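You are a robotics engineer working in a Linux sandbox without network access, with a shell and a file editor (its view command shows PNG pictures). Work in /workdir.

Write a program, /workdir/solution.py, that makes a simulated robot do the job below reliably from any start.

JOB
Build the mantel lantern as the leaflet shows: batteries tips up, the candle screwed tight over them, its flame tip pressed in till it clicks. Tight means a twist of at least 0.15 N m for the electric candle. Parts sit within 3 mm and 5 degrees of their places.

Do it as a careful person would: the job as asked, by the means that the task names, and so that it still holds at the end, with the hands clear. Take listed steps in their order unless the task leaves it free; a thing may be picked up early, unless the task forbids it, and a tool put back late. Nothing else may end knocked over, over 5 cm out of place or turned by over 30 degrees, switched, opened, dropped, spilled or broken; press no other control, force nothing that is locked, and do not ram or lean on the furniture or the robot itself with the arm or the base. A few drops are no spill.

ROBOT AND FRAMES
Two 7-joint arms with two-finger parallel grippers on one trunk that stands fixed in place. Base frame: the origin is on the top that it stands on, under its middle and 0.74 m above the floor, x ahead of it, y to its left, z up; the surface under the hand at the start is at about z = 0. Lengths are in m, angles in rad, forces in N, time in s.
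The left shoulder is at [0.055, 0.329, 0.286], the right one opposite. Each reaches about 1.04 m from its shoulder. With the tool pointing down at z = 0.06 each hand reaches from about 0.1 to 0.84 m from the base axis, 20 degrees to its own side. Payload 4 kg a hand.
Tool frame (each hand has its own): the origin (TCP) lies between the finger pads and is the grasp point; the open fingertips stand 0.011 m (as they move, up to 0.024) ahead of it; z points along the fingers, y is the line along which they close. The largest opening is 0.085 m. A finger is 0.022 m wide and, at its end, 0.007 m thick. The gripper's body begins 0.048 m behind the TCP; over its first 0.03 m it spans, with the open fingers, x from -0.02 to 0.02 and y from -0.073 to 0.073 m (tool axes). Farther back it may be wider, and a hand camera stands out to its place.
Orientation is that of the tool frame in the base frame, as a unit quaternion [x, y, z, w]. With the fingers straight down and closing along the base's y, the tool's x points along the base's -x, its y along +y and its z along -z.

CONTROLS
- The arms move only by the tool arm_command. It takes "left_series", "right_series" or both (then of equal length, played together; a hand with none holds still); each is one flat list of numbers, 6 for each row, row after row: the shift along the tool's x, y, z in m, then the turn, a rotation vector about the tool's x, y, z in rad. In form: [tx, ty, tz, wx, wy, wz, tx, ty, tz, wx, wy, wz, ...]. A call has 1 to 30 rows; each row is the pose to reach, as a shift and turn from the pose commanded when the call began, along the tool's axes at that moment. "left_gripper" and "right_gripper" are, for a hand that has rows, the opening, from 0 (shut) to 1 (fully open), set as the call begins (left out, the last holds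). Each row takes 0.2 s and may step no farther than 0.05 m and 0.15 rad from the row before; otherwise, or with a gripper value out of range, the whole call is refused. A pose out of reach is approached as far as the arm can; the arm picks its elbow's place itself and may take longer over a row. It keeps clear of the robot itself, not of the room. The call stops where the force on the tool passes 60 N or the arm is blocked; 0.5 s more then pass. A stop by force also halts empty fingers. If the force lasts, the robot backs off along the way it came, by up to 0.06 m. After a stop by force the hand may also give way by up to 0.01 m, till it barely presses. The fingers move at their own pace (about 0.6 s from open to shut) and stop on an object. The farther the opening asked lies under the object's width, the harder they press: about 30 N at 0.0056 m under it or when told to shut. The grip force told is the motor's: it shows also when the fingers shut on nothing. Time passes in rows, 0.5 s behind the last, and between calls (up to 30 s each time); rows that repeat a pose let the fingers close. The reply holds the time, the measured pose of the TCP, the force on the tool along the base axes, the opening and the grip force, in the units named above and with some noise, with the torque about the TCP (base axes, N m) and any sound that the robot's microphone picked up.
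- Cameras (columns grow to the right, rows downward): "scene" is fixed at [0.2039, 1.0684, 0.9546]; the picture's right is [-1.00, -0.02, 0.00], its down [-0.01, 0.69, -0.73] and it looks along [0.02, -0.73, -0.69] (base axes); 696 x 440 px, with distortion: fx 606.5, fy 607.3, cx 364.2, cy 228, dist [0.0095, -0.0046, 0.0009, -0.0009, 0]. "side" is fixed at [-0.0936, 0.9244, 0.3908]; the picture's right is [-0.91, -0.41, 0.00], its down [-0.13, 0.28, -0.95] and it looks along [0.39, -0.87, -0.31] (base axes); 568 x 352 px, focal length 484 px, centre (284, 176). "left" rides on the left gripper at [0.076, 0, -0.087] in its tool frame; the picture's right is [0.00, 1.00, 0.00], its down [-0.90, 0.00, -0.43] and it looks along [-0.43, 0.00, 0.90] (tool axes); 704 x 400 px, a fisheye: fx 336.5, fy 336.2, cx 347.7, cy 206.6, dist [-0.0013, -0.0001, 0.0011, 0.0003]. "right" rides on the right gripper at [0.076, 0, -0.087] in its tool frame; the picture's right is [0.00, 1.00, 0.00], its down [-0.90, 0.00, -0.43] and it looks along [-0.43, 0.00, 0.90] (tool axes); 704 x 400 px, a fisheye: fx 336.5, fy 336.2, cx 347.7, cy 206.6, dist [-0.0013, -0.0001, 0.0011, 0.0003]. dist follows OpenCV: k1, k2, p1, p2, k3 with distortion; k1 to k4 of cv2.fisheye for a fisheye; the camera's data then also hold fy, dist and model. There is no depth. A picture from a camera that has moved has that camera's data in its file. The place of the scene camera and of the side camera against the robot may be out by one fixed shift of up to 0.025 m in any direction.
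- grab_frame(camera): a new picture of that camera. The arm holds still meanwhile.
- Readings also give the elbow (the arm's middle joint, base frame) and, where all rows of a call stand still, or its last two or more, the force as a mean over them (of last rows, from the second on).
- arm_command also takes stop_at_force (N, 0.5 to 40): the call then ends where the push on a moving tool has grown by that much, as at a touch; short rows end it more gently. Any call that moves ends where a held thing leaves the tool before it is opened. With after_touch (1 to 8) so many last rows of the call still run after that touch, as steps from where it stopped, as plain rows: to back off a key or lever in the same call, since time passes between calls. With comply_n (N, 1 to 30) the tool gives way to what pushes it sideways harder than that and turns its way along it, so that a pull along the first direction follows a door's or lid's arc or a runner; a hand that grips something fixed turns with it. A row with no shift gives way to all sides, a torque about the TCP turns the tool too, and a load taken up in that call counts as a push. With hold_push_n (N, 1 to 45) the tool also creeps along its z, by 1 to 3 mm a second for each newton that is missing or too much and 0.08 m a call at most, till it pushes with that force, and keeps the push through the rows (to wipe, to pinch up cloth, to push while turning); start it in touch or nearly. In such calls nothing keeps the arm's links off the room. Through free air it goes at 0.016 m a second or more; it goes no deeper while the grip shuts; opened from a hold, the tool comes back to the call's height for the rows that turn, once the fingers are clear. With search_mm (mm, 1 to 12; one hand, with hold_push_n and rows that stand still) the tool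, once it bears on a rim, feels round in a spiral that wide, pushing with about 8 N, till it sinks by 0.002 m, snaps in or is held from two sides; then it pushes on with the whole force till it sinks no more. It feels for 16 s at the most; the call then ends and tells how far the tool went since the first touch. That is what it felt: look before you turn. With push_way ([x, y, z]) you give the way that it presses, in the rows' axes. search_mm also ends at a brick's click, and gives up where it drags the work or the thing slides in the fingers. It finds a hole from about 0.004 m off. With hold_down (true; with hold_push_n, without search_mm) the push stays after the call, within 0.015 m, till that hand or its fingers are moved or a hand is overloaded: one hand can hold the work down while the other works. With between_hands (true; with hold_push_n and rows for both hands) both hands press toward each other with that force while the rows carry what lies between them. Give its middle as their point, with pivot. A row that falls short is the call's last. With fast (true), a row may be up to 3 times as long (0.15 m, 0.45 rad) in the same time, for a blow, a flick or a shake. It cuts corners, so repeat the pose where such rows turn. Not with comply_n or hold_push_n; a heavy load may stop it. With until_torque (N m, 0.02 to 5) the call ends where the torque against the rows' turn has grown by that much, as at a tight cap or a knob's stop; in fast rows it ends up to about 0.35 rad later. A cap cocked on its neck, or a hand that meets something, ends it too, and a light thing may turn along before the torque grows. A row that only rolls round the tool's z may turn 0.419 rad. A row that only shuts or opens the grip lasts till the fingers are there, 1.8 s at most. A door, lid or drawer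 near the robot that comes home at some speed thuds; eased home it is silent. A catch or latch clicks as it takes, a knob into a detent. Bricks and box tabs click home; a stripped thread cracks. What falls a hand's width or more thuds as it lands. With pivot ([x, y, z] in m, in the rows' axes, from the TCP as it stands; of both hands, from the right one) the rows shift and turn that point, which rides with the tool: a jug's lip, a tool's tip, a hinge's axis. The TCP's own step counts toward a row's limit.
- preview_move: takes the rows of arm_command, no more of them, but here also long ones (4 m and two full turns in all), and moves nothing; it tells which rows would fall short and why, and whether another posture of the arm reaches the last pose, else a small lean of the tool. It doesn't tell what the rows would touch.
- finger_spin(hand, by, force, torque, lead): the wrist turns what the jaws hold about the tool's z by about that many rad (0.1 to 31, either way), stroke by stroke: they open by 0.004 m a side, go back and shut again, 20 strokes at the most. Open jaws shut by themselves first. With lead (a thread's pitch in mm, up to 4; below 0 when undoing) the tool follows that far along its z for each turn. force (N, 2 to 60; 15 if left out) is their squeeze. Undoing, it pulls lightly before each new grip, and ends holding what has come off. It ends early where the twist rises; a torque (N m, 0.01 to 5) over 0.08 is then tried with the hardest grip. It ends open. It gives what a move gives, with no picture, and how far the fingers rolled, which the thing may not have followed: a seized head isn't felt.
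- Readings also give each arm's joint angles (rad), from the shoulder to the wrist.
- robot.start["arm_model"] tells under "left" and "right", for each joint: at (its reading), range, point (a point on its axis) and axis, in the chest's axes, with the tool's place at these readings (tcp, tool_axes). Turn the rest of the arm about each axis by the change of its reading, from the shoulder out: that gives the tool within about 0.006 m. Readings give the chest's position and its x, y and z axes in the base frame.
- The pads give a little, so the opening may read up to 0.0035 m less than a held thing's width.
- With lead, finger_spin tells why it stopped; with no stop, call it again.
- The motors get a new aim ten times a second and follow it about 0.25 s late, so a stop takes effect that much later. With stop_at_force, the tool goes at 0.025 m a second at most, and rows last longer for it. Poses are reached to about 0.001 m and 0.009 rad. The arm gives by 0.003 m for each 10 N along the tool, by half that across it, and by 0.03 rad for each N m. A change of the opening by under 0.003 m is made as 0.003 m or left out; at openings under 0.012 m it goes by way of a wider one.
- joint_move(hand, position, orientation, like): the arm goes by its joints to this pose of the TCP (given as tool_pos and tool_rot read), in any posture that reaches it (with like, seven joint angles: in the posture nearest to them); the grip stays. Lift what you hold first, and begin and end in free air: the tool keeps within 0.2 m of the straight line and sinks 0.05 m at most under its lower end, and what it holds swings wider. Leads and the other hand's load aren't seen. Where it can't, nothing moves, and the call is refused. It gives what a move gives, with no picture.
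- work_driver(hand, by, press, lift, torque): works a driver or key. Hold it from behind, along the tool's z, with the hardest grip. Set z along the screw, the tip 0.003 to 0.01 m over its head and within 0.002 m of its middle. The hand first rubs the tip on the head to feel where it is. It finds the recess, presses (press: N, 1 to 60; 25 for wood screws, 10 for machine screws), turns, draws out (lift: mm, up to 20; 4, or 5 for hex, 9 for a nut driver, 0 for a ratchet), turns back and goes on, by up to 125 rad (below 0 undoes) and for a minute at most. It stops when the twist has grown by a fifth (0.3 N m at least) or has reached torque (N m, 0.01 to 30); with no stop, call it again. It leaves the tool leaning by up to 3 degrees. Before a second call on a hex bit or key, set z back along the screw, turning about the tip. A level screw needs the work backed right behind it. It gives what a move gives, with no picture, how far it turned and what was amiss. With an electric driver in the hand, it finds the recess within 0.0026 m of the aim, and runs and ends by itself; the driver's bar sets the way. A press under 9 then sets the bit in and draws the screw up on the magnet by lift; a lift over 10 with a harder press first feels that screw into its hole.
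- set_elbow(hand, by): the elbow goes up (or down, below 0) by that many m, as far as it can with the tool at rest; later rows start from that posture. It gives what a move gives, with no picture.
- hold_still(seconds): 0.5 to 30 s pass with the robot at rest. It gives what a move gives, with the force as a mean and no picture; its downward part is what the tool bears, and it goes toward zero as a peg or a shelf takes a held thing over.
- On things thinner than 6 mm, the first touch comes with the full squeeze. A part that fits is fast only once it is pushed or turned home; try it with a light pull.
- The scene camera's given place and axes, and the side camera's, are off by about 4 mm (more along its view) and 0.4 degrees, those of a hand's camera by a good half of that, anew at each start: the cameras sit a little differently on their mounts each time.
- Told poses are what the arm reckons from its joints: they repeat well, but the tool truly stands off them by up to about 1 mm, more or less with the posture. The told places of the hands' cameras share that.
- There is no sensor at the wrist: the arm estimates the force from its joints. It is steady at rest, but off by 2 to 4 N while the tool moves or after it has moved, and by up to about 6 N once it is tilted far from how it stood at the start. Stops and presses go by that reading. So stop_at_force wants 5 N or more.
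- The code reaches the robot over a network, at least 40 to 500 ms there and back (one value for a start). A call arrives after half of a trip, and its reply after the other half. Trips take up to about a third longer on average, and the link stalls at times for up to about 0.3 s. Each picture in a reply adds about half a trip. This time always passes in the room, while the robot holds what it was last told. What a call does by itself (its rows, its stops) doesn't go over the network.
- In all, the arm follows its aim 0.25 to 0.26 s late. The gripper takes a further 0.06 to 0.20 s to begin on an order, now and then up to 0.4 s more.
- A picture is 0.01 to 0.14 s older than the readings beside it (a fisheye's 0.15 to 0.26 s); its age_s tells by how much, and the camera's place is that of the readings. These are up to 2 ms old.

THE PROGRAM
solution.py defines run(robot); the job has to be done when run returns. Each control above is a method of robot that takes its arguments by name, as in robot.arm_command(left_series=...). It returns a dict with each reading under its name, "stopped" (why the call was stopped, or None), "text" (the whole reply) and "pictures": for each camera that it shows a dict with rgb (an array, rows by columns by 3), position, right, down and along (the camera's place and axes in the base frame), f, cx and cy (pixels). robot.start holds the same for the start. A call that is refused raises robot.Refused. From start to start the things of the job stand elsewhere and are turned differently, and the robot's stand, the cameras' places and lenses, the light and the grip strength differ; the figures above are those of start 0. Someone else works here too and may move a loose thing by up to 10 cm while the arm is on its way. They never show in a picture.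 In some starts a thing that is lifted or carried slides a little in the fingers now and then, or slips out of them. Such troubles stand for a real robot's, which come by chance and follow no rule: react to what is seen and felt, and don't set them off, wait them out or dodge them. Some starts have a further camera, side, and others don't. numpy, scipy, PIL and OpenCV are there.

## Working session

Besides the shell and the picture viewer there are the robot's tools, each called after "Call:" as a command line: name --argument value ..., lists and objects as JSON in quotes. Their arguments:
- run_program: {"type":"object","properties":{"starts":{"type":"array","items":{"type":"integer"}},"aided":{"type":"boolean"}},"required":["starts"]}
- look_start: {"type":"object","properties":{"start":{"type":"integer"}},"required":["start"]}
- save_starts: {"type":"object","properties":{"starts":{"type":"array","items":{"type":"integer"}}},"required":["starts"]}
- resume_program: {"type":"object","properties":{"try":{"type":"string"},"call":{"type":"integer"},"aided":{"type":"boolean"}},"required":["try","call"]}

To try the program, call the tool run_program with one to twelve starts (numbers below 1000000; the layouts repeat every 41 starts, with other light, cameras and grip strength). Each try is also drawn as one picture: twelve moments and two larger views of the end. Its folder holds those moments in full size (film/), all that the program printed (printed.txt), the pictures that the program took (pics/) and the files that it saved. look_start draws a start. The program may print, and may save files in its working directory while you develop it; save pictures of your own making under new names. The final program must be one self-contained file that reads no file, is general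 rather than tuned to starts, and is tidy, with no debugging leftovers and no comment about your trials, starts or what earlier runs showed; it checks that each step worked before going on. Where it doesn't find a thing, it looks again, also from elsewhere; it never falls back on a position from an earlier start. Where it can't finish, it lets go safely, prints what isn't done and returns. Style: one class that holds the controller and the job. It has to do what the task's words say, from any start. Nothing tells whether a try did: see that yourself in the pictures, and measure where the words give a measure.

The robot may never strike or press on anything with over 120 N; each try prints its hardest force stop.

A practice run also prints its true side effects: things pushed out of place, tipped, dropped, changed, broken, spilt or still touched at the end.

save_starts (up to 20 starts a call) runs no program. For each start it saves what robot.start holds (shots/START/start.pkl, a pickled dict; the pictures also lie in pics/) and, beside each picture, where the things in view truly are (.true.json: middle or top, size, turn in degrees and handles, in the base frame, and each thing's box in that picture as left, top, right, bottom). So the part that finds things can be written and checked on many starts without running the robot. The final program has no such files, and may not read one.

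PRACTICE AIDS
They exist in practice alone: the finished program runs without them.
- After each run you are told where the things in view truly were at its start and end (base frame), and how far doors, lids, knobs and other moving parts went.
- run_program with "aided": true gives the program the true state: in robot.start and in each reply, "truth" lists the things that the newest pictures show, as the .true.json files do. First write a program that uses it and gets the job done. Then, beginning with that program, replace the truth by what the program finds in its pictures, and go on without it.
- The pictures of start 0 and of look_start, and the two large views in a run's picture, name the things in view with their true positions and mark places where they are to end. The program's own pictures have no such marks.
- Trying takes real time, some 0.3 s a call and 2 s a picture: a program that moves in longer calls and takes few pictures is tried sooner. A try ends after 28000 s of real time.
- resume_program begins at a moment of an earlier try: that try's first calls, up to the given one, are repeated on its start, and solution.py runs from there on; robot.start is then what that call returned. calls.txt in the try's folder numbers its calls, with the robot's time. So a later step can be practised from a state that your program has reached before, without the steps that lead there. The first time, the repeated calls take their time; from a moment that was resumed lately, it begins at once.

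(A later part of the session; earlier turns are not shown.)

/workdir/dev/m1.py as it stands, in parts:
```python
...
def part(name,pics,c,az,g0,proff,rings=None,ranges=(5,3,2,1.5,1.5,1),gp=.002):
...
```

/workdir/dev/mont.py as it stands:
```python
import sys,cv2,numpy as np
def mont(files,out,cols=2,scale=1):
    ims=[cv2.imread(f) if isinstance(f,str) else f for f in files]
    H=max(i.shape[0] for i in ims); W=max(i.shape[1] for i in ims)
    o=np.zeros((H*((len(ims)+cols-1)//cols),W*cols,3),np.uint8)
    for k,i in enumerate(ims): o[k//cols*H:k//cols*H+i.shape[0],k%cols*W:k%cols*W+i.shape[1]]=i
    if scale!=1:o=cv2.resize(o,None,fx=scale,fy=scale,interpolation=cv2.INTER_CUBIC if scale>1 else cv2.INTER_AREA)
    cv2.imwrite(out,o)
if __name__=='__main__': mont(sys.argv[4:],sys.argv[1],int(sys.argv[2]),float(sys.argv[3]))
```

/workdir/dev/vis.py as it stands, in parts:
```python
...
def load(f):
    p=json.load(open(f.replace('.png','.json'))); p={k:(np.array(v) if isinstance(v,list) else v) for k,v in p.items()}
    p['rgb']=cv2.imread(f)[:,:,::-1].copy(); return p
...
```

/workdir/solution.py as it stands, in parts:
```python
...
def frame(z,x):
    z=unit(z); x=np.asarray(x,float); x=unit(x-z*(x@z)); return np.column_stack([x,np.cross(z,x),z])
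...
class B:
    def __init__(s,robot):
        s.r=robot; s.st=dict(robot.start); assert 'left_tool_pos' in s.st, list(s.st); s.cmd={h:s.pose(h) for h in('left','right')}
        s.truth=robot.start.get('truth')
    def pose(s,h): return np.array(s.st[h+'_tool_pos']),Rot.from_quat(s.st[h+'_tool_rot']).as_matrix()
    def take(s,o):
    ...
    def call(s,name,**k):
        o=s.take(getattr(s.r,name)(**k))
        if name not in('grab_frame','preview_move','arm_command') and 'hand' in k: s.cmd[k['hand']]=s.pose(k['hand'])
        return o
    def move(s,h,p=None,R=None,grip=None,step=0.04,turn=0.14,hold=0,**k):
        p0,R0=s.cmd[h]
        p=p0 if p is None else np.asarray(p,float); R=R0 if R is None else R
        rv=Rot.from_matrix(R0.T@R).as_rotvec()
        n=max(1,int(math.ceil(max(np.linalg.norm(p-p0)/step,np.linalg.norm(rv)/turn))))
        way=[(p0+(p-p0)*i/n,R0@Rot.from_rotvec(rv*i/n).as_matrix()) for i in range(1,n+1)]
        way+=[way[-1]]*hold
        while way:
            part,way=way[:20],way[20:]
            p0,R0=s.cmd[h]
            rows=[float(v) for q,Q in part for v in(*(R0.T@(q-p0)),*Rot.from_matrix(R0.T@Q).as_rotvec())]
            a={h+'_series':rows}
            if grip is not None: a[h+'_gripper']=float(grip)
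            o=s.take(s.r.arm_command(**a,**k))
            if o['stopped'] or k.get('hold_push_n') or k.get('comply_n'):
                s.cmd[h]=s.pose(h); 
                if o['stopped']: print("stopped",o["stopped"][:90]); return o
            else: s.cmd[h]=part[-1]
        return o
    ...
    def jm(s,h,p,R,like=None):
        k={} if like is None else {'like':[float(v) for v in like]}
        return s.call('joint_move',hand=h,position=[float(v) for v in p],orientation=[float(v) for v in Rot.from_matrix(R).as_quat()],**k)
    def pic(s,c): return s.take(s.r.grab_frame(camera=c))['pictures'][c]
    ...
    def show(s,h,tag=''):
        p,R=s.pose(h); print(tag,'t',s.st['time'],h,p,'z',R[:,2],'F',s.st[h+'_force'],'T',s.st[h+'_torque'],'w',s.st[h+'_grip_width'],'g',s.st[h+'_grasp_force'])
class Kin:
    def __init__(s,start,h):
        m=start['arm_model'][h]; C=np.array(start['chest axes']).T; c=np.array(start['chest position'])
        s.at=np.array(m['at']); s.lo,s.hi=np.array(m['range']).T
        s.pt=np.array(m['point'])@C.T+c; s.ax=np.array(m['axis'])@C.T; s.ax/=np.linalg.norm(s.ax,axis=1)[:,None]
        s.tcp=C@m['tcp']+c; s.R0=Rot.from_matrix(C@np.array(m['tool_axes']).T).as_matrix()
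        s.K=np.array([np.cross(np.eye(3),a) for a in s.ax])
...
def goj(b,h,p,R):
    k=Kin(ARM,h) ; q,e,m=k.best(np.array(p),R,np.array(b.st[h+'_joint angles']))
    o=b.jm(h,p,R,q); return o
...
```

```bash
cd /workdir
mkdir -p src; cat > src/00_head.py <<'E'
"""Builds the mantel lantern: two batteries, candle, flame tip, chimney and roof onto the foot.

Every part is a body of revolution.  Its pose is (base, axis): the middle of its lower end and the
way from there to its upper end.  Lengths are in m, angles in rad, all in the robot's base frame.
"""
import math

import cv2
import numpy as np
from scipy.spatial import cKDTree
from scipy.spatial.transform import Rotation

HANDS = ("left", "right")
UP = np.array([0.0, 0.0, 1.0])
FULL_OPEN = 0.085
CAMERA_AT = np.array([0.076, 0.0, -0.087])      # hand camera in the tool frame
CAMERA_ALONG = np.array([-0.4317, 0.0, 0.902])

# Cylinders (radius, from, to along the axis) that enclose each part.
SOLID = {
    "foot": [(0.056, 0, 0.012), (0.047, 0, 0.017), (0.036, 0, 0.028), (0.018, 0, 0.05)],
    "battery": [(0.007, 0, 0.05)],
    "candle": [(0.023, 0, 0.076)],
    "flame": [(0.004, 0, 0.045), (0.007, 0.012, 0.034)],
    "chimney": [(0.0295, 0, 0.135)],
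    "roof": [(0.036, 0, 0.018), (0.025, 0, 0.025), (0.011, 0, 0.05)],
}


class Setback(Exception):
    """A step did not go as planned and has to be tried anew."""


def unit(v):
    v = np.asarray(v, float)
    return v / (np.linalg.norm(v, axis=-1, keepdims=True) + 1e-12)


def level(angle):
    """The level direction at this angle from the base's x."""
    return np.stack([np.cos(angle), np.sin(angle), 0 * np.asarray(angle)], -1)


def turned(vector):
    return Rotation.from_rotvec(vector).as_matrix()


def across(axis):
    """Two directions square to the axis and to each other."""
    first = unit(np.cross(axis, UP) if abs(axis[2]) < 0.9 else np.cross([0, 1.0, 0], axis))
    return first, np.cross(axis, first)


def hand_axes(axis, side, lean):
    """Tool axes that point down a part's axis, with the camera to one side, leaning away from it."""
    sin, cos = np.sin(lean)[..., None], np.cos(lean)[..., None]
    x, z = cos * side + sin * axis, sin * side - cos * axis
    return np.stack([x, np.cross(z, x), z], -1)


E
cat > src/10_motion.py <<'E'
class LanternBuilder:
    def __init__(self, robot):
        self.robot = robot
        self.state = dict(robot.start)
        self.random = np.random.default_rng(0)
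        self.arms = {hand: self.read_arm(hand) for hand in HANDS}
        self.mount = {hand: np.zeros(6) for hand in HANDS}   # how each hand camera sits off its told place
        self.calibrated = set()
        self.parts = {}                                      # name -> (base, axis) of what is not in a hand
        self.held = {hand: None for hand in HANDS}           # (name, base, axis) in the tool frame
        self.room = {"unseen": self.convex([UP, -level(0.0)], [0.27, -0.12])}

    # ------------------------------------------------------------------ controls

    def send(self, control, **arguments):
        reply = getattr(self.robot, control)(**arguments)
        self.state.update(reply)
        return reply

    def pose(self, hand):
        return (np.array(self.state[hand + "_tool_pos"]),
                Rotation.from_quat(self.state[hand + "_tool_rot"]).as_matrix())

    def joints(self, hand):
        return np.array(self.state[hand + "_joint angles"])

    def opening(self, hand):
        return self.state[hand + "_grip_width"]

    def move(self, hand, place=None, axes=None, opening=None, step=0.03, rest=0, **options):
        """One straight move of the tool; gives the reply."""
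        here, now = self.pose(hand)
        shift = np.zeros(3) if place is None else now.T @ (place - here)
        turn = np.zeros(3) if axes is None else Rotation.from_matrix(now.T @ axes).as_rotvec()
        count = math.ceil(max(np.linalg.norm(shift) / step, np.linalg.norm(turn) / 0.14, 1))
        count = min(count, 30 - rest)
        shares = np.minimum(np.arange(1, count + rest + 1) / count, 1)
        options[hand + "_series"] = np.outer(shares, np.r_[shift, turn]).ravel().tolist()
        if opening is not None:
            options[hand + "_gripper"] = float(np.clip(opening / FULL_OPEN, 0, 1))
        reply = self.send("arm_command", **options)
        self.check_hold(hand)
        return reply

    def reach(self, hand, place, axes=None, within=0.002, **options):
        """A straight move through free air, corrected till the tool is there."""
        for _ in range(4):
            reply = self.move(hand, place, axes, **options)
            miss = np.linalg.norm(self.pose(hand)[0] - place)
            if reply["stopped"] or miss > 0.012:
                raise Setback(f"the {hand} hand did not get to its pose")
            if miss < within:
                break

    def check_hold(self, hand):
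        if self.held[hand] and self.opening(hand) < 0.003:
            name, self.held[hand] = self.held[hand][0], None
            raise Setback(f"the {name} slipped out of the fingers")

    # ------------------------------------------------------------------ kinematics

    def read_arm(self, hand):
        """The arm's joint axes in the base frame, and a stock of postures to start searches from."""
        model = self.state["arm_model"][hand]
        chest, origin = np.array(self.state["chest axes"]).T, np.array(self.state["chest position"])
        arm = {"at": np.array(model["at"]), "range": np.array(model["range"]).T,
               "point": np.array(model["point"]) @ chest.T + origin, "axis": unit(np.array(model["axis"]) @ chest.T),
               "tcp": chest @ model["tcp"] + origin,
               "axes": Rotation.from_matrix(chest @ np.array(model["tool_axes"]).T).as_matrix()}
        stock = self.random.uniform([-2.4, -0.4, -1.0, 0.1, -2.9, -2, -3], [2.4, 1.8, 1.0, 2.5, 2.9, 2, 3], (200000, 7))
        place, axes = self.forward(arm, stock)[:2]
        useful = (axes[:, 2, 2] < 0.3) & (place[:, 2] > -0.05) & (place[:, 2] < 0.55) & (place[:, 0] > -0.15)
        arm["stock"], arm["index"] = stock[useful], cKDTree(self.pose_key(place[useful], axes[useful]))
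        return arm

    @staticmethod
    def pose_key(place, axes):
        return np.hstack([place - 0.31 * axes[:, :, 2], 0.25 * axes[:, :, 2], 0.12 * axes[:, :, 0]])

    @staticmethod
    def forward(arm, postures):
        """Tool place, tool axes, joint points and joint axes for rows of joint angles."""
        turn, shift = np.tile(np.eye(3), (len(postures), 1, 1)), np.zeros((len(postures), 3))
        points, axes = [], []
        for point, axis, angle in zip(arm["point"], arm["axis"], (postures - arm["at"]).T[:, :, None, None]):
            points.append(turn @ point + shift)
            axes.append(turn @ axis)
            cross = np.cross(np.eye(3), axis)
            turn = turn @ (np.eye(3) + np.sin(angle) * cross + (1 - np.cos(angle)) * (cross @ cross))
            shift = points[-1] - turn @ point
        return turn @ arm["tcp"] + shift, turn @ arm["axes"], np.stack(points, 1), np.stack(axes, 1)

    def inverse(self, hand, place, axes, postures, rounds=24, relax=True):
        """Postures near the given ones that reach the poses, and whether they do."""
        arm = self.arms[hand]
        low, high = arm["range"]
        postures = np.array(postures, float)
        for left in range(rounds, -1, -1):
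            tcp, now, points, ways = self.forward(arm, postures)
            error = np.hstack([place - tcp, 0.3 * Rotation.from_matrix(axes @ now.transpose(0, 2, 1)).as_rotvec()])
            if not left:
                return postures, np.linalg.norm(error, axis=1) < 0.002
            wish = np.zeros_like(postures)
            if relax and left > 5:
                wish = -0.5 * ((2 * postures - low - high) / (high - low)) ** 7
                wish[:, 2] -= 0.25 * postures[:, 2]
            gain = np.concatenate([np.cross(ways, tcp[:, None] - points), 0.3 * ways], 2)
            jacobian = gain.transpose(0, 2, 1)
            need = error[..., None] - jacobian @ wish[..., None]
            change = wish + (gain @ np.linalg.solve(jacobian @ gain + 3e-4 * np.eye(6), need))[..., 0]
            change /= np.maximum(1, np.abs(change).max(1, keepdims=True) / 0.5)
            postures = np.clip(postures + change, low + 0.06, high - 0.06)

    def strain(self, hand, postures):
        """A cost for joints near their ends, a straight wrist and an elbow swung far out."""
        low, high = self.arms[hand]["range"]
        margin = np.minimum(postures - low, high - postures)
        return (12 * (np.maximum(0, 0.45 - margin) ** 2).sum(1) + 8 * np.maximum(0, 0.35 - np.abs(postures[:, 5])) ** 2
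                + 0.15 * postures[:, 2] ** 2 + 0.02 * postures[:, 4] ** 2)

    # ------------------------------------------------------------------ clearance

    @staticmethod
    def convex(normals, offsets):
        return np.array(normals, float), np.array(offsets, float)

    @staticmethod
    def finger_reach(opening):
        """How far the fingertips stand ahead of the TCP."""
        return 0.024 - 0.057 * (1 - math.sqrt(1 - ((opening / 2 - 0.006) / 0.057) ** 2))

    def hand_balls(self, opening, load=None):
        """Balls (x, y, z, radius) in the tool frame that stand for the hand and for what it holds."""
        tip, half = self.finger_reach(opening), opening / 2
        finger = [(x, half + 0.0035, tip - 0.003, 0.004) for x in (-0.0075, 0, 0.0075)]
        finger += [(x, half + 0.004, tip - 0.012, 0.005) for x in (-0.0065, 0.0065)]
        finger += [(x, half + 0.0065, tip - 0.023, 0.0075) for x in (-0.005, 0.005)]
        finger += [(0, half + 0.011, tip - 0.036, 0.013), (0, half + 0.014, tip - 0.053, 0.019),
                   (0, 0.03 + 0.27 * opening, -0.062, 0.023), (0, 0.04, -0.09, 0.025), (0.052, 0.024, -0.172, 0.032)]
        balls = finger + [(x, -y, z, r) for x, y, z, r in finger]
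        balls += [(0, 0, -0.085, 0.04), (0, 0, -0.12, 0.043), (0.078, 0, -0.097, 0.028), (0.05, 0, -0.125, 0.025)]
        balls += [(0, 0, z, 0.05) for z in (-0.16, -0.2, -0.24, -0.275, -0.31)]
        if load:
            name, base, axis = load
            for radius, low, high in SOLID[name.split()[0]]:
                inset = min(radius * 0.6, (high - low) / 2)
                balls += [(*(base + axis * s), radius) for s in np.linspace(low + inset, high - inset, 3)]
        return np.array(balls)

    @staticmethod
    def link_balls(points):
        """Balls along the upper arm and the forearm."""
        centres = [points[:, a] + share * (points[:, b] - points[:, a])
                   for a, b, shares in ((1, 3, (0.3, 0.48, 0.66, 0.84, 1)), (3, 5, (0.2, 0.4, 0.6, 0.8))) for share in shares]
        return np.stack(centres, 1), np.array([0.055] * 4 + [0.07] + [0.055] * 4)

    def body_balls(self, hand, postures, opening, load=None):
        place, axes, points, _ = self.forward(self.arms[hand], postures)
        balls = self.hand_balls(opening, load)
        centres, radii = self.link_balls(points)
        return (np.concatenate([place[:, None] + balls[:, :3] @ axes.transpose(0, 2, 1), centres], 1),
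                np.r_[balls[:, 3], radii])

    @staticmethod
    def cylinder_distance(points, base, axis, radius, low, high):
        along = (points - base) @ axis
        out = np.sqrt(np.maximum(((points - base) ** 2).sum(-1) - along ** 2, 0)) - radius
        over = np.maximum(low - along, along - high)
        return np.hypot(np.maximum(out, 0), np.maximum(over, 0)) + np.minimum(np.maximum(out, over), 0)

    def robot_cylinders(self):
        """The two arms' stands and the post between them."""
        return [(self.arms[hand]["point"][1] * [1, 1, 0], UP, 0.055, 0, 0.34) for hand in HANDS] + [
            (np.zeros(3), UP, 0.047, 0, 0.09), (0.1 * UP, level(0.0), 0.032, -0.1, 0.07),
            (0.1 * UP, unit([-0.25, 0, 1]), 0.03, 0, 0.9)]

    def gaps(self, centres, radii, ignore=()):
        """Each ball's distance from the room, the parts and the robot's fixed members (not from the top)."""
        gap = np.full(centres.shape[:-1], 1.0)
        for normals, offsets in self.room.values():
            gap = np.minimum(gap, (centres @ normals.T - offsets).max(-1))
        for name, (base, axis) in self.parts.items():
            for solid in SOLID[name.split()[0]] if name not in ignore else ():
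                gap = np.minimum(gap, self.cylinder_distance(centres, base, axis, *solid))
        for cylinder in self.robot_cylinders():
            gap = np.minimum(gap, self.cylinder_distance(centres, *cylinder) - 0.008)
        return gap - radii

    def clearance(self, hand, postures, opening, load=None, ignore=(), alone=False, floor=0.0):
        """The least gap of each posture; bulky members need more room than the fingers."""
        centres, radii = self.body_balls(hand, postures, opening, load)
        gap = np.minimum(self.gaps(centres, radii, ignore), centres[..., 2] - radii - floor)
        if not alone:
            other = HANDS[hand == "left"]
            far, sizes = self.body_balls(other, self.joints(other)[None], self.opening(other), self.held[other])
            far, sizes = far[0, sizes > 0.012], sizes[sizes > 0.012]
            square = (centres ** 2).sum(-1, keepdims=True) - 2 * centres @ far.T + (far ** 2).sum(-1)
            gap = np.minimum(gap, (np.sqrt(np.maximum(square, 0)) - sizes).min(-1) - radii - 0.015)
        return (gap - np.where(radii > 0.045, 0.012, 0)).min(1)

    # ------------------------------------------------------------------ paths

    def postures_for(self, hand, place, axes, seeds=6):
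        """Several postures for each pose: their pose numbers and the postures."""
        arm = self.arms[hand]
        near = arm["index"].query(self.pose_key(place, axes), seeds)[1]
        number = np.repeat(np.arange(len(place)), seeds)
        postures, good = self.inverse(hand, place[number], axes[number], arm["stock"][near.ravel()])
        good &= np.abs(postures[:, 2]) < 1.7
        return number[good], postures[good]

    @staticmethod
    def sampled(corners, spacing=0.05):
        """Postures along a path that is straight in the joints between its corners."""
        pieces = [np.linspace(a, b, 2 + int(np.abs((b - a) * [1, 1, 0.7, 0.8, 0.5, 0.5, 0.25]).max() / spacing))
                  for a, b in zip(corners, corners[1:])]
        return np.vstack(pieces)

    def find_path(self, hand, start, goal, opening, load=None):
        """Corners of a short and low path clear of everything, or None."""
        arm, ends = self.arms[hand], np.array([start, goal])
        place, axes = self.forward(arm, ends)[:2]
        raised = [self.inverse(hand, place + rise * UP, axes, ends, 10, False)[0] for rise in (0.05, 0.1, 0.17, 0.25)]
        paths = [[start, goal]]
        for first, last in raised:
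            paths += [[start, first, goal], [start, last, goal], [start, first, last, goal]]
        low, high = arm["range"]
        for _ in range(120):
            first, last = raised[self.random.integers(4)] if self.random.random() < 0.6 else ends
            via = first + (last - first) * np.clip(self.random.normal(0.5, 0.45, 7), -0.1, 1.1)
            via += self.random.normal(0, 0.25, 7) * self.random.random()
            paths.append([start, first, np.clip(via, low + 0.1, high - 0.1), last, goal])
        at_ends = np.minimum(self.clearance(hand, ends, opening, load) - 0.003, 0.022)
        ranked = []
        for path in paths:
            postures = self.sampled(path)
            tcp = self.forward(arm, postures)[0]
            length = np.linalg.norm(np.diff(tcp, axis=0), axis=1).sum() + 0.05 * np.abs(np.diff(postures, axis=0)).sum()
            ranked.append((length + 0.02 * len(path) + (3 if load else 0.5) * tcp[:, 2].max(), len(ranked), path, postures, tcp))
        for _, _, path, postures, tcp in sorted(ranked):
            need = (at_ends + 0.25 * np.linalg.norm(tcp[:, None] - place, axis=2)).min(1).clip(None, 0.022)
            if all((self.clearance(hand, postures[k::4], opening, load) >= need[k::4]).all() for k in (2, 0, 1, 3)
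                   if len(postures) > k):
                return path
        return None

    def travel(self, hand, goal):
        """Takes the arm to a posture by a clear path."""
        path = self.find_path(hand, self.joints(hand), goal, self.opening(hand), self.held[hand])
        if path is None:
            raise Setback(f"no clear path for the {hand} arm")
        for start, end in zip(path, path[1:]):
            if np.abs(end - start).max() > 0.01:
                self.hop(hand, start, end)

    def hop(self, hand, start, end, splits=3):
        """One piece of a path; it is halved where it bends much or is refused."""
        place, axes = self.forward(self.arms[hand], np.linspace(start, end, 9))[:2]
        bend = np.linalg.norm(place - np.linspace(place[0], place[-1], 9), axis=1).max()
        if not splits or (bend < 0.12 and place[:, 2].min() > place[[0, -1], 2].min() - 0.03):
            try:
                reply = self.send("joint_move", hand=hand, position=place[-1].tolist(), like=end.tolist(),
                                  orientation=Rotation.from_matrix(axes[-1]).as_quat().tolist())
                self.check_hold(hand)
                if reply["stopped"]:
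                    raise Setback(f"the {hand} arm was stopped on its way")
                return
            except self.robot.Refused:
                if not splits:
                    return self.reach(hand, place[-1], axes[-1], within=0.01)
        self.hop(hand, start, (start + end) / 2, splits - 1)
        self.hop(hand, (start + end) / 2, end, splits - 1)

    def go_to_any(self, hand, place, axes, cost=0.0, margin=0.02):
        """Takes the hand to the cheapest of these poses that it can get to; gives its number."""
        number, postures = self.postures_for(hand, place, axes)
        if len(number):
            gap = self.clearance(hand, postures, self.opening(hand), self.held[hand])
            cost = (np.broadcast_to(cost, len(place))[number] + self.strain(hand, postures)
                    + 0.06 * np.abs(postures - self.joints(hand)).sum(1))
            for k in [k for k in np.argsort(cost) if gap[k] > margin][:12:2]:
                if self.find_path(hand, self.joints(hand), postures[k], self.opening(hand), self.held[hand]):
                    self.travel(hand, postures[k])
                    return number[k]
        raise Setback(f"the {hand} hand has no way to its pose")

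E
cat > dev/survey.py <<'E'
    def survey(self):
        for hand in HANDS:
            p,R=self.pose(hand); self.move(hand,np.r_[p[:2],0.40])
        for x,z,lean in ((0.27,0.40,0.25),(0.50,0.42,0.75)):
            for hand,side in zip(HANDS,(1,-1)):
                self.go_to_any(hand,np.array([[x,0.19*side,z]]),hand_axes(UP,level(0.0),np.array([lean])))
            for hand in HANDS: self.send('grab_frame',camera=hand)
            if x<0.3:
                for c in ('scene','side'): self.send('grab_frame',camera=c)
def run(robot):
    b=LanternBuilder(robot); b.survey()
E
cat > build.sh <<'E'
cat src/*.py $@ > solution.py; python3 -m py_compile solution.py
E
chmod +x build.sh; ./build.sh dev/survey.py
cat > dev/t_overlay.py <<'E'
import sys,pickle,time; sys.path.insert(0,'.'); sys.path.insert(0,'dev')
from solution import *
from mont import mont
class R: pass
ims=[]
for i,c in ((4,'scene'),(2,'scene'),(0,'side'),(7,'scene')):
    r=R(); r.start=pickle.load(open(f'shots/{i}/start.pkl','rb')); t=time.time(); b=LanternBuilder(r); print(time.time()-t,len(b.arms['left']['stock']))
    p=r.start['pictures'][c]; im=cv2.resize(p['rgb'][:,:,::-1],None,fx=1.4,fy=1.4); A=np.column_stack([p['right'],p['down'],p['along']])
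    def draw(C,rr,col):
        for x,q in zip(C,rr):
            y=(x-p['position'])@A
            if y[2]>0.1: cv2.circle(im,(int(1.4*(p['cx']+p['f']*y[0]/y[2])),int(1.4*(p['cy']+p['f']*y[1]/y[2]))),int(1.4*p['f']*q/y[2]),col,1)
    for h in HANDS:
        C,rr=b.body_balls(h,b.joints(h)[None],0.085); draw(C[0],rr,(0,255,0))
    for base,ax,rad,lo,hi in b.robot_cylinders():
        s=np.linspace(lo+.02,hi-.02,int((hi-lo)/.05)+1); draw(base+s[:,None]*ax,[rad]*len(s),(0,0,255))
    ims.append(im)
mont(ims,'v/a.png',2)
E
python3 dev/t_overlay.py
```

```text
1.0459344387054443 67446
0.8698480129241943 67455
0.9047658443450928 67431
0.830052375793457 67431
```

View /workdir/v/a.png

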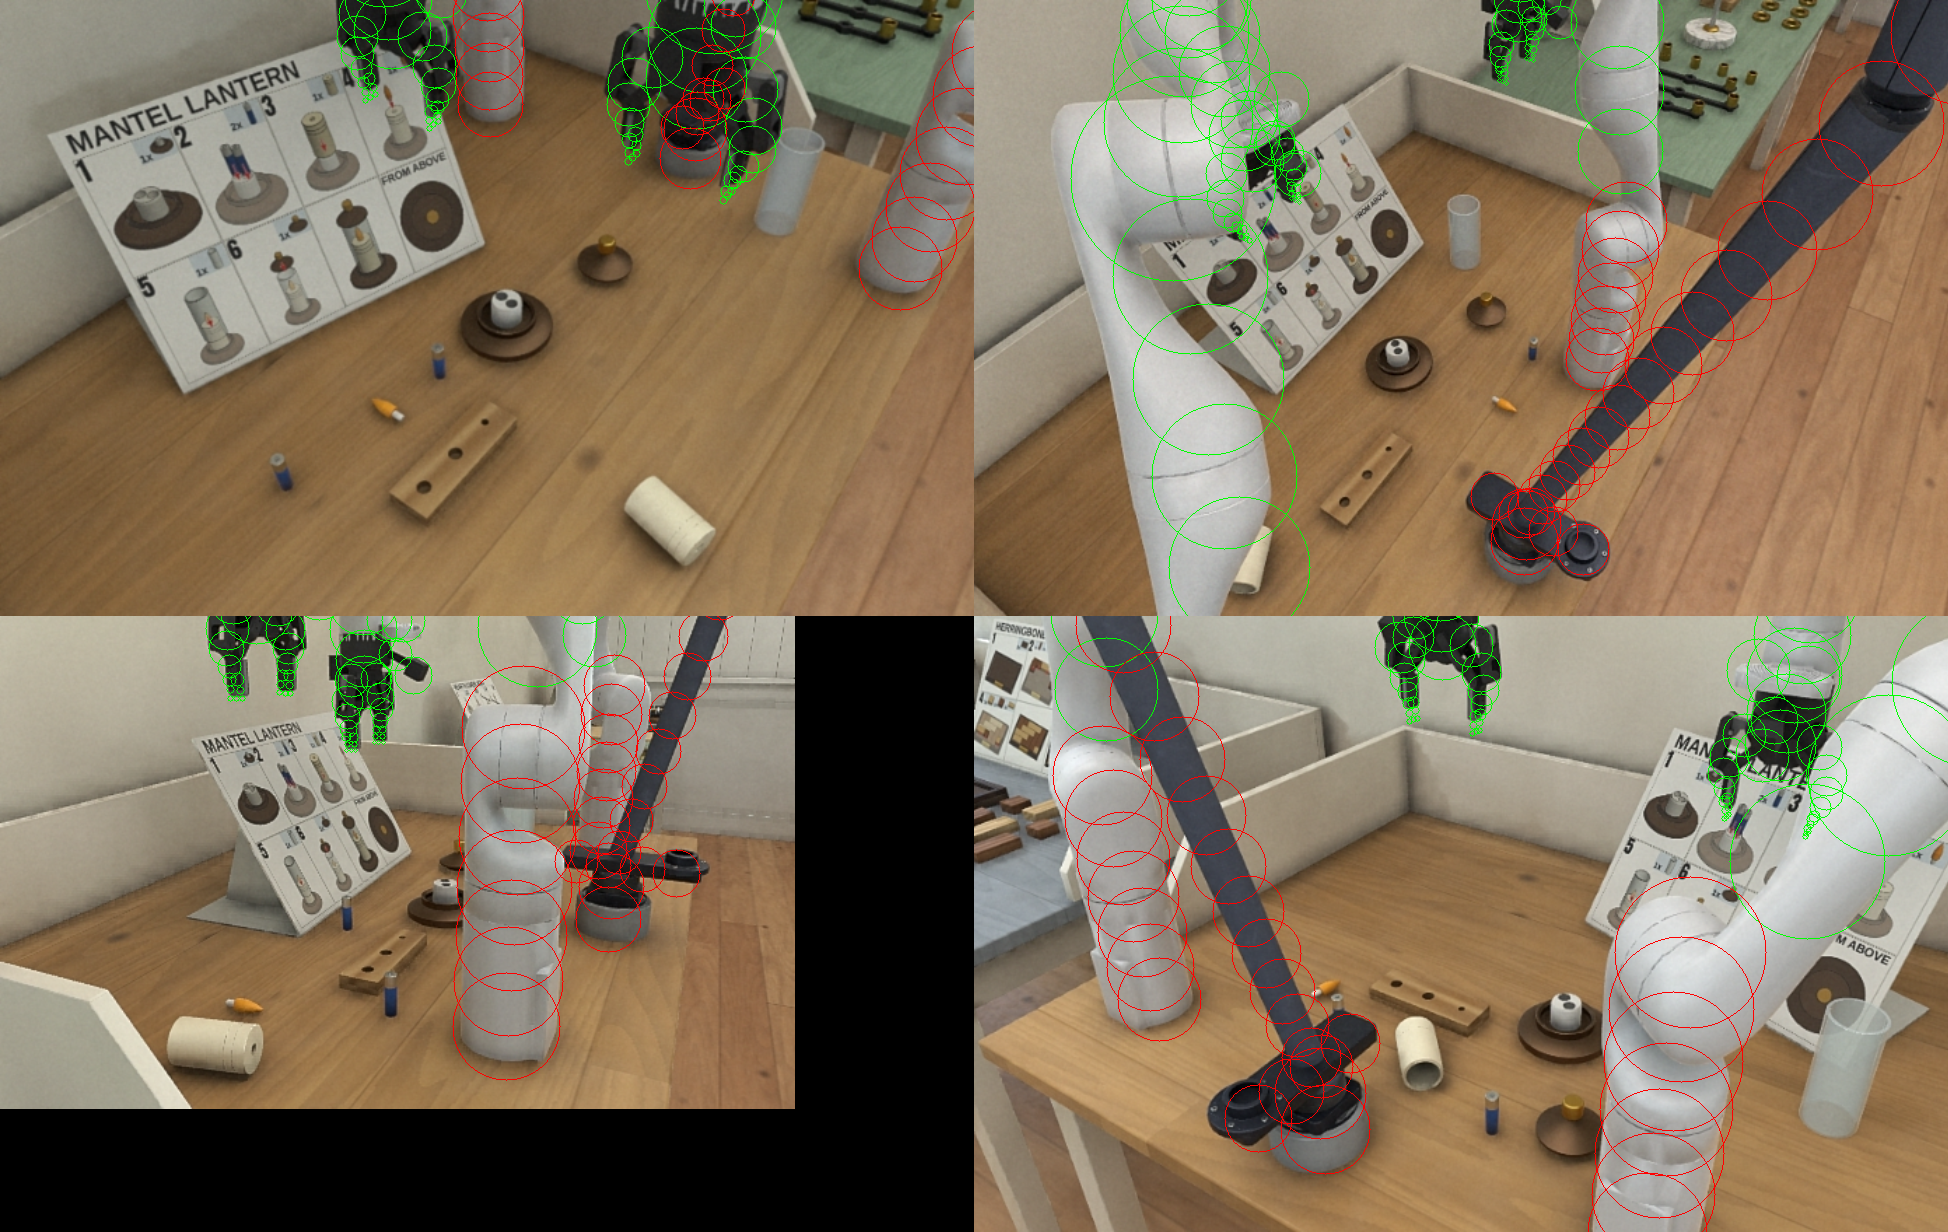

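```bash
cd /workdir; python3 - <<'E'
s=open('src/10_motion.py').read()
s=s.replace("[0.055] * 4 + [0.07] + [0.055] * 4","[0.055] * 4 + [0.078] + [0.055] * 4")
s=s.replace('''        self.room = {"unseen": self.convex([UP, -level(0.0)], [0.27, -0.12])}
''','''        self.room = {"unseen": self.convex([UP, -level(0.0)], [0.27, -0.12]),      # guesses till the first look
                     "ahead": self.convex([-level(0.0)], [-0.7]),
                     "left": self.convex([[0, -1, 0]], [-0.47]), "right": self.convex([[0, 1, 0]], [-0.47])}
''')
open('src/10_motion.py','w').write(s)
E
./build.sh dev/survey.py
```

```text
(no output)
```

Call:
run_program --starts '[0,1,2,3,5,7,8,22,27,28]'

```text
start 0: the program crashed; ended at 4 s after 2 calls; force stops 0; side effects: none; picture: runs/013_start0/film.png
truly, at the start (base frame, m): lantern foot middle [0.232, 0.047, 0.025], turned -64.0 degrees; battery middle [0.185, 0.339, 0.025], turned 109.0 degrees; battery middle [0.339, 0.154, 0.025], turned -171.0 degrees; frosted glass chimney middle [0.187, -0.176, 0.068], turned -12.0 degrees; lantern roof middle [0.287, -0.173, 0.025], turned 106.0 degrees; electric candle middle [0.297, 0.491, 0.023], turned 13.0 degrees; flame tip middle [0.334, 0.399, 0.007], turned 98.0 degrees; leaflet middle [0.486, 0.001, 0.133], turned -88.0 degrees; parts block middle [0.24, 0.235, 0.009], turned -90.0 degrees
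truly, at the end (base frame, m): lantern foot middle [0.232, 0.047, 0.025], turned -64.0 degrees; battery middle [0.185, 0.339, 0.025], turned 109.0 degrees; battery middle [0.339, 0.154, 0.025], turned -171.0 degrees; frosted glass chimney middle [0.187, -0.176, 0.068], turned -12.0 degrees; lantern roof middle [0.287, -0.173, 0.025], turned 106.0 degrees; electric candle middle [0.297, 0.491, 0.023], turned 13.0 degrees; flame tip middle [0.334, 0.399, 0.007], turned 98.0 degrees; leaflet middle [0.486, 0.001, 0.133], turned -88.0 degrees; parts block middle [0.24, 0.235, 0.009], turned -90.0 degrees
Traceback (most recent call last):
  File "solution.py", line 359, in run
    b=LanternBuilder(robot); b.survey()
                             ~~~~~~~~^^
  File "solution.py", line 354, in survey
    self.go_to_any(hand,np.array([[x,0.19*side,z]]),hand_axes(UP,level(0.0),np.array([lean])))
    ~~~~~~~~~~~~~~^^^^^^^^^^^^^^^^^^^^^^^^^^^^^^^^^^^^^^^^^^^^^^^^^^^^^^^^^^^^^^^^^^^^^^^^^^^^
  File "solution.py", line 347, in go_to_any
    raise Setback(f"the {hand} hand has no way to its pose")
<run_path>.Setback: the left hand has no way to its pose

start 1: the program crashed; ended at 4 s after 2 calls; force stops 0; side effects: none; picture: runs/013_start1/film.png
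truly, at the start (base frame, m): lantern foot middle [0.429, 0.123, 0.025], turned 5.0 degrees; battery middle [0.67, 0.109, 0.007], turned -4.0 degrees; battery middle [0.826, -0.089, 0.025], turned -136.0 degrees; frosted glass chimney middle [0.347, -0.06, 0.068], turned 142.0 degrees; lantern roof middle [0.191, 0.138, 0.025], turned 22.0 degrees; electric candle middle [0.639, 0.218, 0.023], turned -163.0 degrees; flame tip middle [0.291, 0.14, 0.007], turned 132.0 degrees; leaflet middle [0.473, -0.287, 0.133], turned -180.0 degrees; parts block middle [0.638, 0.052, 0.009], turned 152.0 degrees
truly, at the end (base frame, m): lantern foot middle [0.429, 0.123, 0.025], turned 5.0 degrees; battery middle [0.67, 0.109, 0.007], turned -4.0 degrees; battery middle [0.826, -0.089, 0.025], turned -136.0 degrees; frosted glass chimney middle [0.347, -0.06, 0.068], turned 142.0 degrees; lantern roof middle [0.191, 0.138, 0.025], turned 22.0 degrees; electric candle middle [0.639, 0.218, 0.023], turned -163.0 degrees; flame tip middle [0.291, 0.14, 0.007], turned 132.0 degrees; leaflet middle [0.473, -0.287, 0.133], turned -180.0 degrees; parts block middle [0.638, 0.052, 0.009], turned 152.0 degrees
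Traceback (most recent call last):
  File "solution.py", line 359, in run
    b=LanternBuilder(robot); b.survey()
                             ~~~~~~~~^^
  File "solution.py", line 354, in survey
    self.go_to_any(hand,np.array([[x,0.19*side,z]]),hand_axes(UP,level(0.0),np.array([lean])))
    ~~~~~~~~~~~~~~^^^^^^^^^^^^^^^^^^^^^^^^^^^^^^^^^^^^^^^^^^^^^^^^^^^^^^^^^^^^^^^^^^^^^^^^^^^^
  File "solution.py", line 347, in go_to_any
    raise Setback(f"the {hand} hand has no way to its pose")
<run_path>.Setback: the left hand has no way to its pose

start 2: the program crashed; ended at 4 s after 2 calls; force stops 0; side effects: none; picture: runs/013_start2/film.png
truly, at the start (base frame, m): lantern foot middle [0.331, -0.157, 0.025], turned 144.0 degrees; battery middle [0.087, -0.018, 0.025], turned 87.0 degrees; battery middle [0.151, -0.292, 0.025], turned -92.0 degrees; frosted glass chimney middle [0.381, -0.431, 0.068], turned 151.0 degrees; lantern roof middle [0.269, -0.332, 0.025], turned 173.0 degrees; electric candle middle [0.293, 0.216, 0.023], turned 122.0 degrees; flame tip middle [0.138, -0.182, 0.007], turned -95.0 degrees; leaflet middle [0.563, -0.208, 0.133], turned -88.0 degrees; parts block middle [0.24, 0.035, 0.009], turned -90.0 degrees
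truly, at the end (base frame, m): lantern foot middle [0.331, -0.157, 0.025], turned 144.0 degrees; battery middle [0.087, -0.018, 0.025], turned 87.0 degrees; battery middle [0.151, -0.292, 0.025], turned -92.0 degrees; frosted glass chimney middle [0.381, -0.431, 0.068], turned 151.0 degrees; lantern roof middle [0.269, -0.332, 0.025], turned 173.0 degrees; electric candle middle [0.293, 0.216, 0.023], turned 122.0 degrees; flame tip middle [0.138, -0.182, 0.007], turned -95.0 degrees; leaflet middle [0.563, -0.208, 0.133], turned -88.0 degrees
Traceback (most recent call last):
  File "solution.py", line 359, in run
    b=LanternBuilder(robot); b.survey()
                             ~~~~~~~~^^
  File "solution.py", line 354, in survey
    self.go_to_any(hand,np.array([[x,0.19*side,z]]),hand_axes(UP,level(0.0),np.array([lean])))
    ~~~~~~~~~~~~~~^^^^^^^^^^^^^^^^^^^^^^^^^^^^^^^^^^^^^^^^^^^^^^^^^^^^^^^^^^^^^^^^^^^^^^^^^^^^
  File "solution.py", line 347, in go_to_any
    raise Setback(f"the {hand} hand has no way to its pose")
<run_path>.Setback: the left hand has no way to its pose

start 3: the program crashed; ended at 4 s after 2 calls; force stops 0; side effects: none; picture: runs/013_start3/film.png
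truly, at the start (base frame, m): lantern foot middle [0.441, 0.017, 0.025], turned -166.0 degrees; battery middle [0.659, -0.103, 0.025], turned 7.0 degrees; battery middle [0.556, -0.091, 0.025], turned 149.0 degrees; frosted glass chimney middle [0.308, 0.24, 0.068], turned 27.0 degrees; lantern roof middle [0.297, -0.021, 0.025], turned 21.0 degrees; electric candle middle [0.848, 0.075, 0.023], turned 160.0 degrees; flame tip middle [0.676, 0.159, 0.007], turned 47.0 degrees; leaflet middle [0.509, -0.264, 0.133], turned 171.0 degrees; parts block middle [0.635, 0.06, 0.009], turned -180.0 degrees
truly, at the end (base frame, m): lantern foot middle [0.441, 0.017, 0.025], turned -166.0 degrees; battery middle [0.659, -0.103, 0.025], turned 7.0 degrees; battery middle [0.556, -0.091, 0.025], turned 149.0 degrees; frosted glass chimney middle [0.308, 0.24, 0.068], turned 27.0 degrees; lantern roof middle [0.297, -0.021, 0.025], turned 21.0 degrees; electric candle middle [0.848, 0.075, 0.023], turned 160.0 degrees; flame tip middle [0.676, 0.159, 0.007], turned 47.0 degrees; leaflet middle [0.509, -0.264, 0.133], turned 171.0 degrees
Traceback (most recent call last):
  File "solution.py", line 359, in run
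    b=LanternBuilder(robot); b.survey()
                             ~~~~~~~~^^
  File "solution.py", line 354, in survey
    self.go_to_any(hand,np.array([[x,0.19*side,z]]),hand_axes(UP,level(0.0),np.array([lean])))
    ~~~~~~~~~~~~~~^^^^^^^^^^^^^^^^^^^^^^^^^^^^^^^^^^^^^^^^^^^^^^^^^^^^^^^^^^^^^^^^^^^^^^^^^^^^
  File "solution.py", line 347, in go_to_any
    raise Setback(f"the {hand} hand has no way to its pose")
<run_path>.Setback: the left hand has no way to its pose

start 5: the program crashed; ended at 4 s after 2 calls; force stops 0; side effects: none; picture: runs/013_start5/film.png
truly, at the start (base frame, m): lantern foot middle [0.467, -0.119, 0.025], turned -2.0 degrees; battery middle [0.291, 0.015, 0.025], turned -47.0 degrees; battery middle [0.286, -0.157, 0.025], turned -154.0 degrees; frosted glass chimney middle [0.684, 0.023, 0.068], turned -20.0 degrees; lantern roof middle [0.59, -0.242, 0.025], turned 167.0 degrees; electric candle middle [0.082, -0.076, 0.023], turned -104.0 degrees; flame tip middle [0.559, 0.008, 0.007], turned 106.0 degrees; leaflet middle [0.552, 0.247, 0.133], turned -9.0 degrees; parts block middle [0.265, -0.06, 0.009], turned 0.0 degrees
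truly, at the end (base frame, m): lantern foot middle [0.467, -0.119, 0.025], turned -2.0 degrees; battery middle [0.291, 0.015, 0.025], turned -47.0 degrees; battery middle [0.286, -0.157, 0.025], turned -154.0 degrees; frosted glass chimney middle [0.684, 0.023, 0.068], turned -20.0 degrees; lantern roof middle [0.59, -0.242, 0.025], turned 167.0 degrees; electric candle middle [0.082, -0.076, 0.023], turned -104.0 degrees; flame tip middle [0.559, 0.008, 0.007], turned 106.0 degrees; leaflet middle [0.552, 0.247, 0.133], turned -9.0 degrees
Traceback (most recent call last):
  File "solution.py", line 359, in run
    b=LanternBuilder(robot); b.survey()
                             ~~~~~~~~^^
  File "solution.py", line 354, in survey
    self.go_to_any(hand,np.array([[x,0.19*side,z]]),hand_axes(UP,level(0.0),np.array([lean])))
    ~~~~~~~~~~~~~~^^^^^^^^^^^^^^^^^^^^^^^^^^^^^^^^^^^^^^^^^^^^^^^^^^^^^^^^^^^^^^^^^^^^^^^^^^^^
  File "solution.py", line 347, in go_to_any
    raise Setback(f"the {hand} hand has no way to its pose")
<run_path>.Setback: the left hand has no way to its pose

start 7: the program crashed; ended at 4 s after 2 calls; force stops 0; side effects: none; picture: runs/013_start7/film.png
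truly, at the start (base frame, m): lantern foot middle [0.282, -0.135, 0.025], turned 47.0 degrees; battery middle [0.101, -0.145, 0.025], turned -40.0 degrees; battery middle [0.146, 0.099, 0.025], turned -22.0 degrees; frosted glass chimney middle [0.307, -0.435, 0.068], turned 30.0 degrees; lantern roof middle [0.136, -0.217, 0.025], turned -102.0 degrees; electric candle middle [0.14, -0.024, 0.023], turned -137.0 degrees; flame tip middle [0.196, 0.165, 0.007], turned -4.0 degrees; leaflet middle [0.553, -0.268, 0.133], turned -110.0 degrees; parts block middle [0.24, 0.035, 0.009], turned -90.0 degrees
truly, at the end (base frame, m): lantern foot middle [0.282, -0.135, 0.025], turned 47.0 degrees; battery middle [0.101, -0.145, 0.025], turned -40.0 degrees; battery middle [0.146, 0.099, 0.025], turned -22.0 degrees; frosted glass chimney middle [0.307, -0.435, 0.068], turned 30.0 degrees; lantern roof middle [0.136, -0.217, 0.025], turned -102.0 degrees; electric candle middle [0.14, -0.024, 0.023], turned -137.0 degrees; flame tip middle [0.196, 0.165, 0.007], turned -4.0 degrees; leaflet middle [0.553, -0.268, 0.133], turned -110.0 degrees; parts block middle [0.24, 0.035, 0.009], turned -90.0 degrees
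Traceback (most recent call last):
  File "solution.py", line 359, in run
    b=LanternBuilder(robot); b.survey()
                             ~~~~~~~~^^
  File "solution.py", line 354, in survey
    self.go_to_any(hand,np.array([[x,0.19*side,z]]),hand_axes(UP,level(0.0),np.array([lean])))
    ~~~~~~~~~~~~~~^^^^^^^^^^^^^^^^^^^^^^^^^^^^^^^^^^^^^^^^^^^^^^^^^^^^^^^^^^^^^^^^^^^^^^^^^^^^
  File "solution.py", line 347, in go_to_any
    raise Setback(f"the {hand} hand has no way to its pose")
<run_path>.Setback: the left hand has no way to its pose

start 8: the program crashed; ended at 4 s after 2 calls; force stops 0; side effects: none; picture: runs/013_start8/film.png
truly, at the start (base frame, m): lantern foot middle [0.487, -0.077, 0.025], turned -65.0 degrees; battery middle [0.153, 0.08, 0.025], turned 74.0 degrees; battery middle [0.228, 0.018, 0.025], turned 42.0 degrees; frosted glass chimney middle [0.638, 0.055, 0.068], turned 141.0 degrees; lantern roof middle [0.657, -0.169, 0.025], turned 159.0 degrees; electric candle middle [0.14, -0.168, 0.023], turned -167.0 degrees; flame tip middle [0.365, -0.123, 0.007], turned -12.0 degrees; leaflet middle [0.508, 0.274, 0.133], turned 15.0 degrees; parts block middle [0.281, -0.146, 0.009], turned 9.0 degrees
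truly, at the end (base frame, m): lantern foot middle [0.487, -0.077, 0.025], turned -65.0 degrees; battery middle [0.153, 0.08, 0.025], turned 74.0 degrees; battery middle [0.228, 0.018, 0.025], turned 42.0 degrees; frosted glass chimney middle [0.638, 0.055, 0.068], turned 141.0 degrees; lantern roof middle [0.657, -0.169, 0.025], turned 159.0 degrees; electric candle middle [0.14, -0.168, 0.023], turned -167.0 degrees; flame tip middle [0.365, -0.123, 0.007], turned -12.0 degrees; leaflet middle [0.508, 0.274, 0.133], turned 15.0 degrees
Traceback (most recent call last):
  File "solution.py", line 359, in run
    b=LanternBuilder(robot); b.survey()
                             ~~~~~~~~^^
  File "solution.py", line 354, in survey
    self.go_to_any(hand,np.array([[x,0.19*side,z]]),hand_axes(UP,level(0.0),np.array([lean])))
    ~~~~~~~~~~~~~~^^^^^^^^^^^^^^^^^^^^^^^^^^^^^^^^^^^^^^^^^^^^^^^^^^^^^^^^^^^^^^^^^^^^^^^^^^^^
  File "solution.py", line 347, in go_to_any
    raise Setback(f"the {hand} hand has no way to its pose")
<run_path>.Setback: the left hand has no way to its pose

start 22: the program crashed; ended at 4 s after 2 calls; force stops 0; side effects: none; picture: runs/013_start22/film.png
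truly, at the start (base frame, m): lantern foot middle [0.24, -0.094, 0.025], turned 32.0 degrees; battery middle [0.06, 0.145, 0.025], turned -140.0 degrees; battery middle [0.125, -0.054, 0.025], turned -104.0 degrees; frosted glass chimney middle [0.221, -0.365, 0.068], turned 61.0 degrees; lantern roof middle [0.051, -0.169, 0.025], turned -90.0 degrees; electric candle middle [0.323, 0.267, 0.023], turned -107.0 degrees; flame tip middle [0.27, 0.052, 0.007], turned 166.0 degrees; leaflet middle [0.472, -0.199, 0.133], turned -82.0 degrees
truly, at the end (base frame, m): lantern foot middle [0.24, -0.094, 0.025], turned 32.0 degrees; battery middle [0.06, 0.145, 0.025], turned -140.0 degrees; battery middle [0.125, -0.054, 0.025], turned -104.0 degrees; frosted glass chimney middle [0.221, -0.365, 0.068], turned 61.0 degrees; lantern roof middle [0.051, -0.169, 0.025], turned -90.0 degrees; electric candle middle [0.323, 0.267, 0.023], turned -107.0 degrees; flame tip middle [0.27, 0.052, 0.007], turned 166.0 degrees; leaflet middle [0.472, -0.199, 0.133], turned -82.0 degrees
Traceback (most recent call last):
  File "solution.py", line 359, in run
    b=LanternBuilder(robot); b.survey()
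                             ~~~~~~~~^^
  File "solution.py", line 354, in survey
    self.go_to_any(hand,np.array([[x,0.19*side,z]]),hand_axes(UP,level(0.0),np.array([lean])))
    ~~~~~~~~~~~~~~^^^^^^^^^^^^^^^^^^^^^^^^^^^^^^^^^^^^^^^^^^^^^^^^^^^^^^^^^^^^^^^^^^^^^^^^^^^^
  File "solution.py", line 347, in go_to_any
    raise Setback(f"the {hand} hand has no way to its pose")
<run_path>.Setback: the left hand has no way to its pose

start 27: the program crashed; ended at 4 s after 2 calls; force stops 0; side effects: none; picture: runs/013_start27/film.png
truly, at the start (base frame, m): lantern foot middle [0.637, -0.168, 0.025], turned -87.0 degrees; battery middle [0.19, 0.014, 0.025], turned 62.0 degrees; battery middle [0.571, -0.07, 0.025], turned -46.0 degrees; frosted glass chimney middle [0.849, -0.109, 0.068], turned -112.0 degrees; lantern roof middle [0.577, 0.008, 0.025], turned 149.0 degrees; electric candle middle [0.255, 0.067, 0.023], turned 68.0 degrees; flame tip middle [0.468, -0.141, 0.007], turned -116.0 degrees; leaflet middle [0.497, 0.281, 0.133], turned -6.0 degrees; parts block middle [0.265, -0.06, 0.009], turned 0.0 degrees
truly, at the end (base frame, m): lantern foot middle [0.637, -0.168, 0.025], turned -87.0 degrees; battery middle [0.19, 0.014, 0.025], turned 62.0 degrees; battery middle [0.571, -0.07, 0.025], turned -46.0 degrees; frosted glass chimney middle [0.849, -0.109, 0.068], turned -112.0 degrees; lantern roof middle [0.577, 0.008, 0.025], turned 149.0 degrees; electric candle middle [0.255, 0.067, 0.023], turned 68.0 degrees; flame tip middle [0.468, -0.141, 0.007], turned -116.0 degrees; leaflet middle [0.497, 0.281, 0.133], turned -6.0 degrees
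Traceback (most recent call last):
  File "solution.py", line 359, in run
    b=LanternBuilder(robot); b.survey()
                             ~~~~~~~~^^
  File "solution.py", line 354, in survey
    self.go_to_any(hand,np.array([[x,0.19*side,z]]),hand_axes(UP,level(0.0),np.array([lean])))
    ~~~~~~~~~~~~~~^^^^^^^^^^^^^^^^^^^^^^^^^^^^^^^^^^^^^^^^^^^^^^^^^^^^^^^^^^^^^^^^^^^^^^^^^^^^
  File "solution.py", line 347, in go_to_any
    raise Setback(f"the {hand} hand has no way to its pose")
<run_path>.Setback: the left hand has no way to its pose

start 28: the program crashed; ended at 4 s after 2 calls; force stops 0; side effects: none; picture: runs/013_start28/film.png
truly, at the start (base frame, m): lantern foot middle [0.218, -0.345, 0.025], turned 103.0 degrees; battery middle [0.119, 0.168, 0.025], turned -73.0 degrees; battery middle [0.408, 0.264, 0.025], turned -66.0 degrees; frosted glass chimney middle [0.36, -0.258, 0.068], turned 1.0 degrees; lantern roof middle [0.233, -0.122, 0.025], turned 0.0 degrees; electric candle middle [0.028, 0.117, 0.023], turned 144.0 degrees; flame tip middle [0.265, -0.219, 0.007], turned -70.0 degrees; parts block middle [0.24, 0.035, 0.009], turned -90.0 degrees; leaflet middle [0.562, -0.267, 0.133], turned -101.0 degrees
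truly, at the end (base frame, m): lantern foot middle [0.218, -0.345, 0.025], turned 103.0 degrees; battery middle [0.119, 0.168, 0.025], turned -73.0 degrees; battery middle [0.408, 0.264, 0.025], turned -66.0 degrees; frosted glass chimney middle [0.36, -0.258, 0.068], turned 1.0 degrees; lantern roof middle [0.233, -0.122, 0.025], turned 0.0 degrees; electric candle middle [0.028, 0.117, 0.023], turned 144.0 degrees; flame tip middle [0.265, -0.219, 0.007], turned -70.0 degrees; leaflet middle [0.562, -0.267, 0.133], turned -101.0 degrees; parts block middle [0.24, 0.035, 0.009], turned -90.0 degrees
Traceback (most recent call last):
  File "solution.py", line 359, in run
    b=LanternBuilder(robot); b.survey()
                             ~~~~~~~~^^
  File "solution.py", line 354, in survey
    self.go_to_any(hand,np.array([[x,0.19*side,z]]),hand_axes(UP,level(0.0),np.array([lean])))
    ~~~~~~~~~~~~~~^^^^^^^^^^^^^^^^^^^^^^^^^^^^^^^^^^^^^^^^^^^^^^^^^^^^^^^^^^^^^^^^^^^^^^^^^^^^
  File "solution.py", line 347, in go_to_any
    raise Setback(f"the {hand} hand has no way to its pose")
<run_path>.Setback: the left hand has no way to its pose
```

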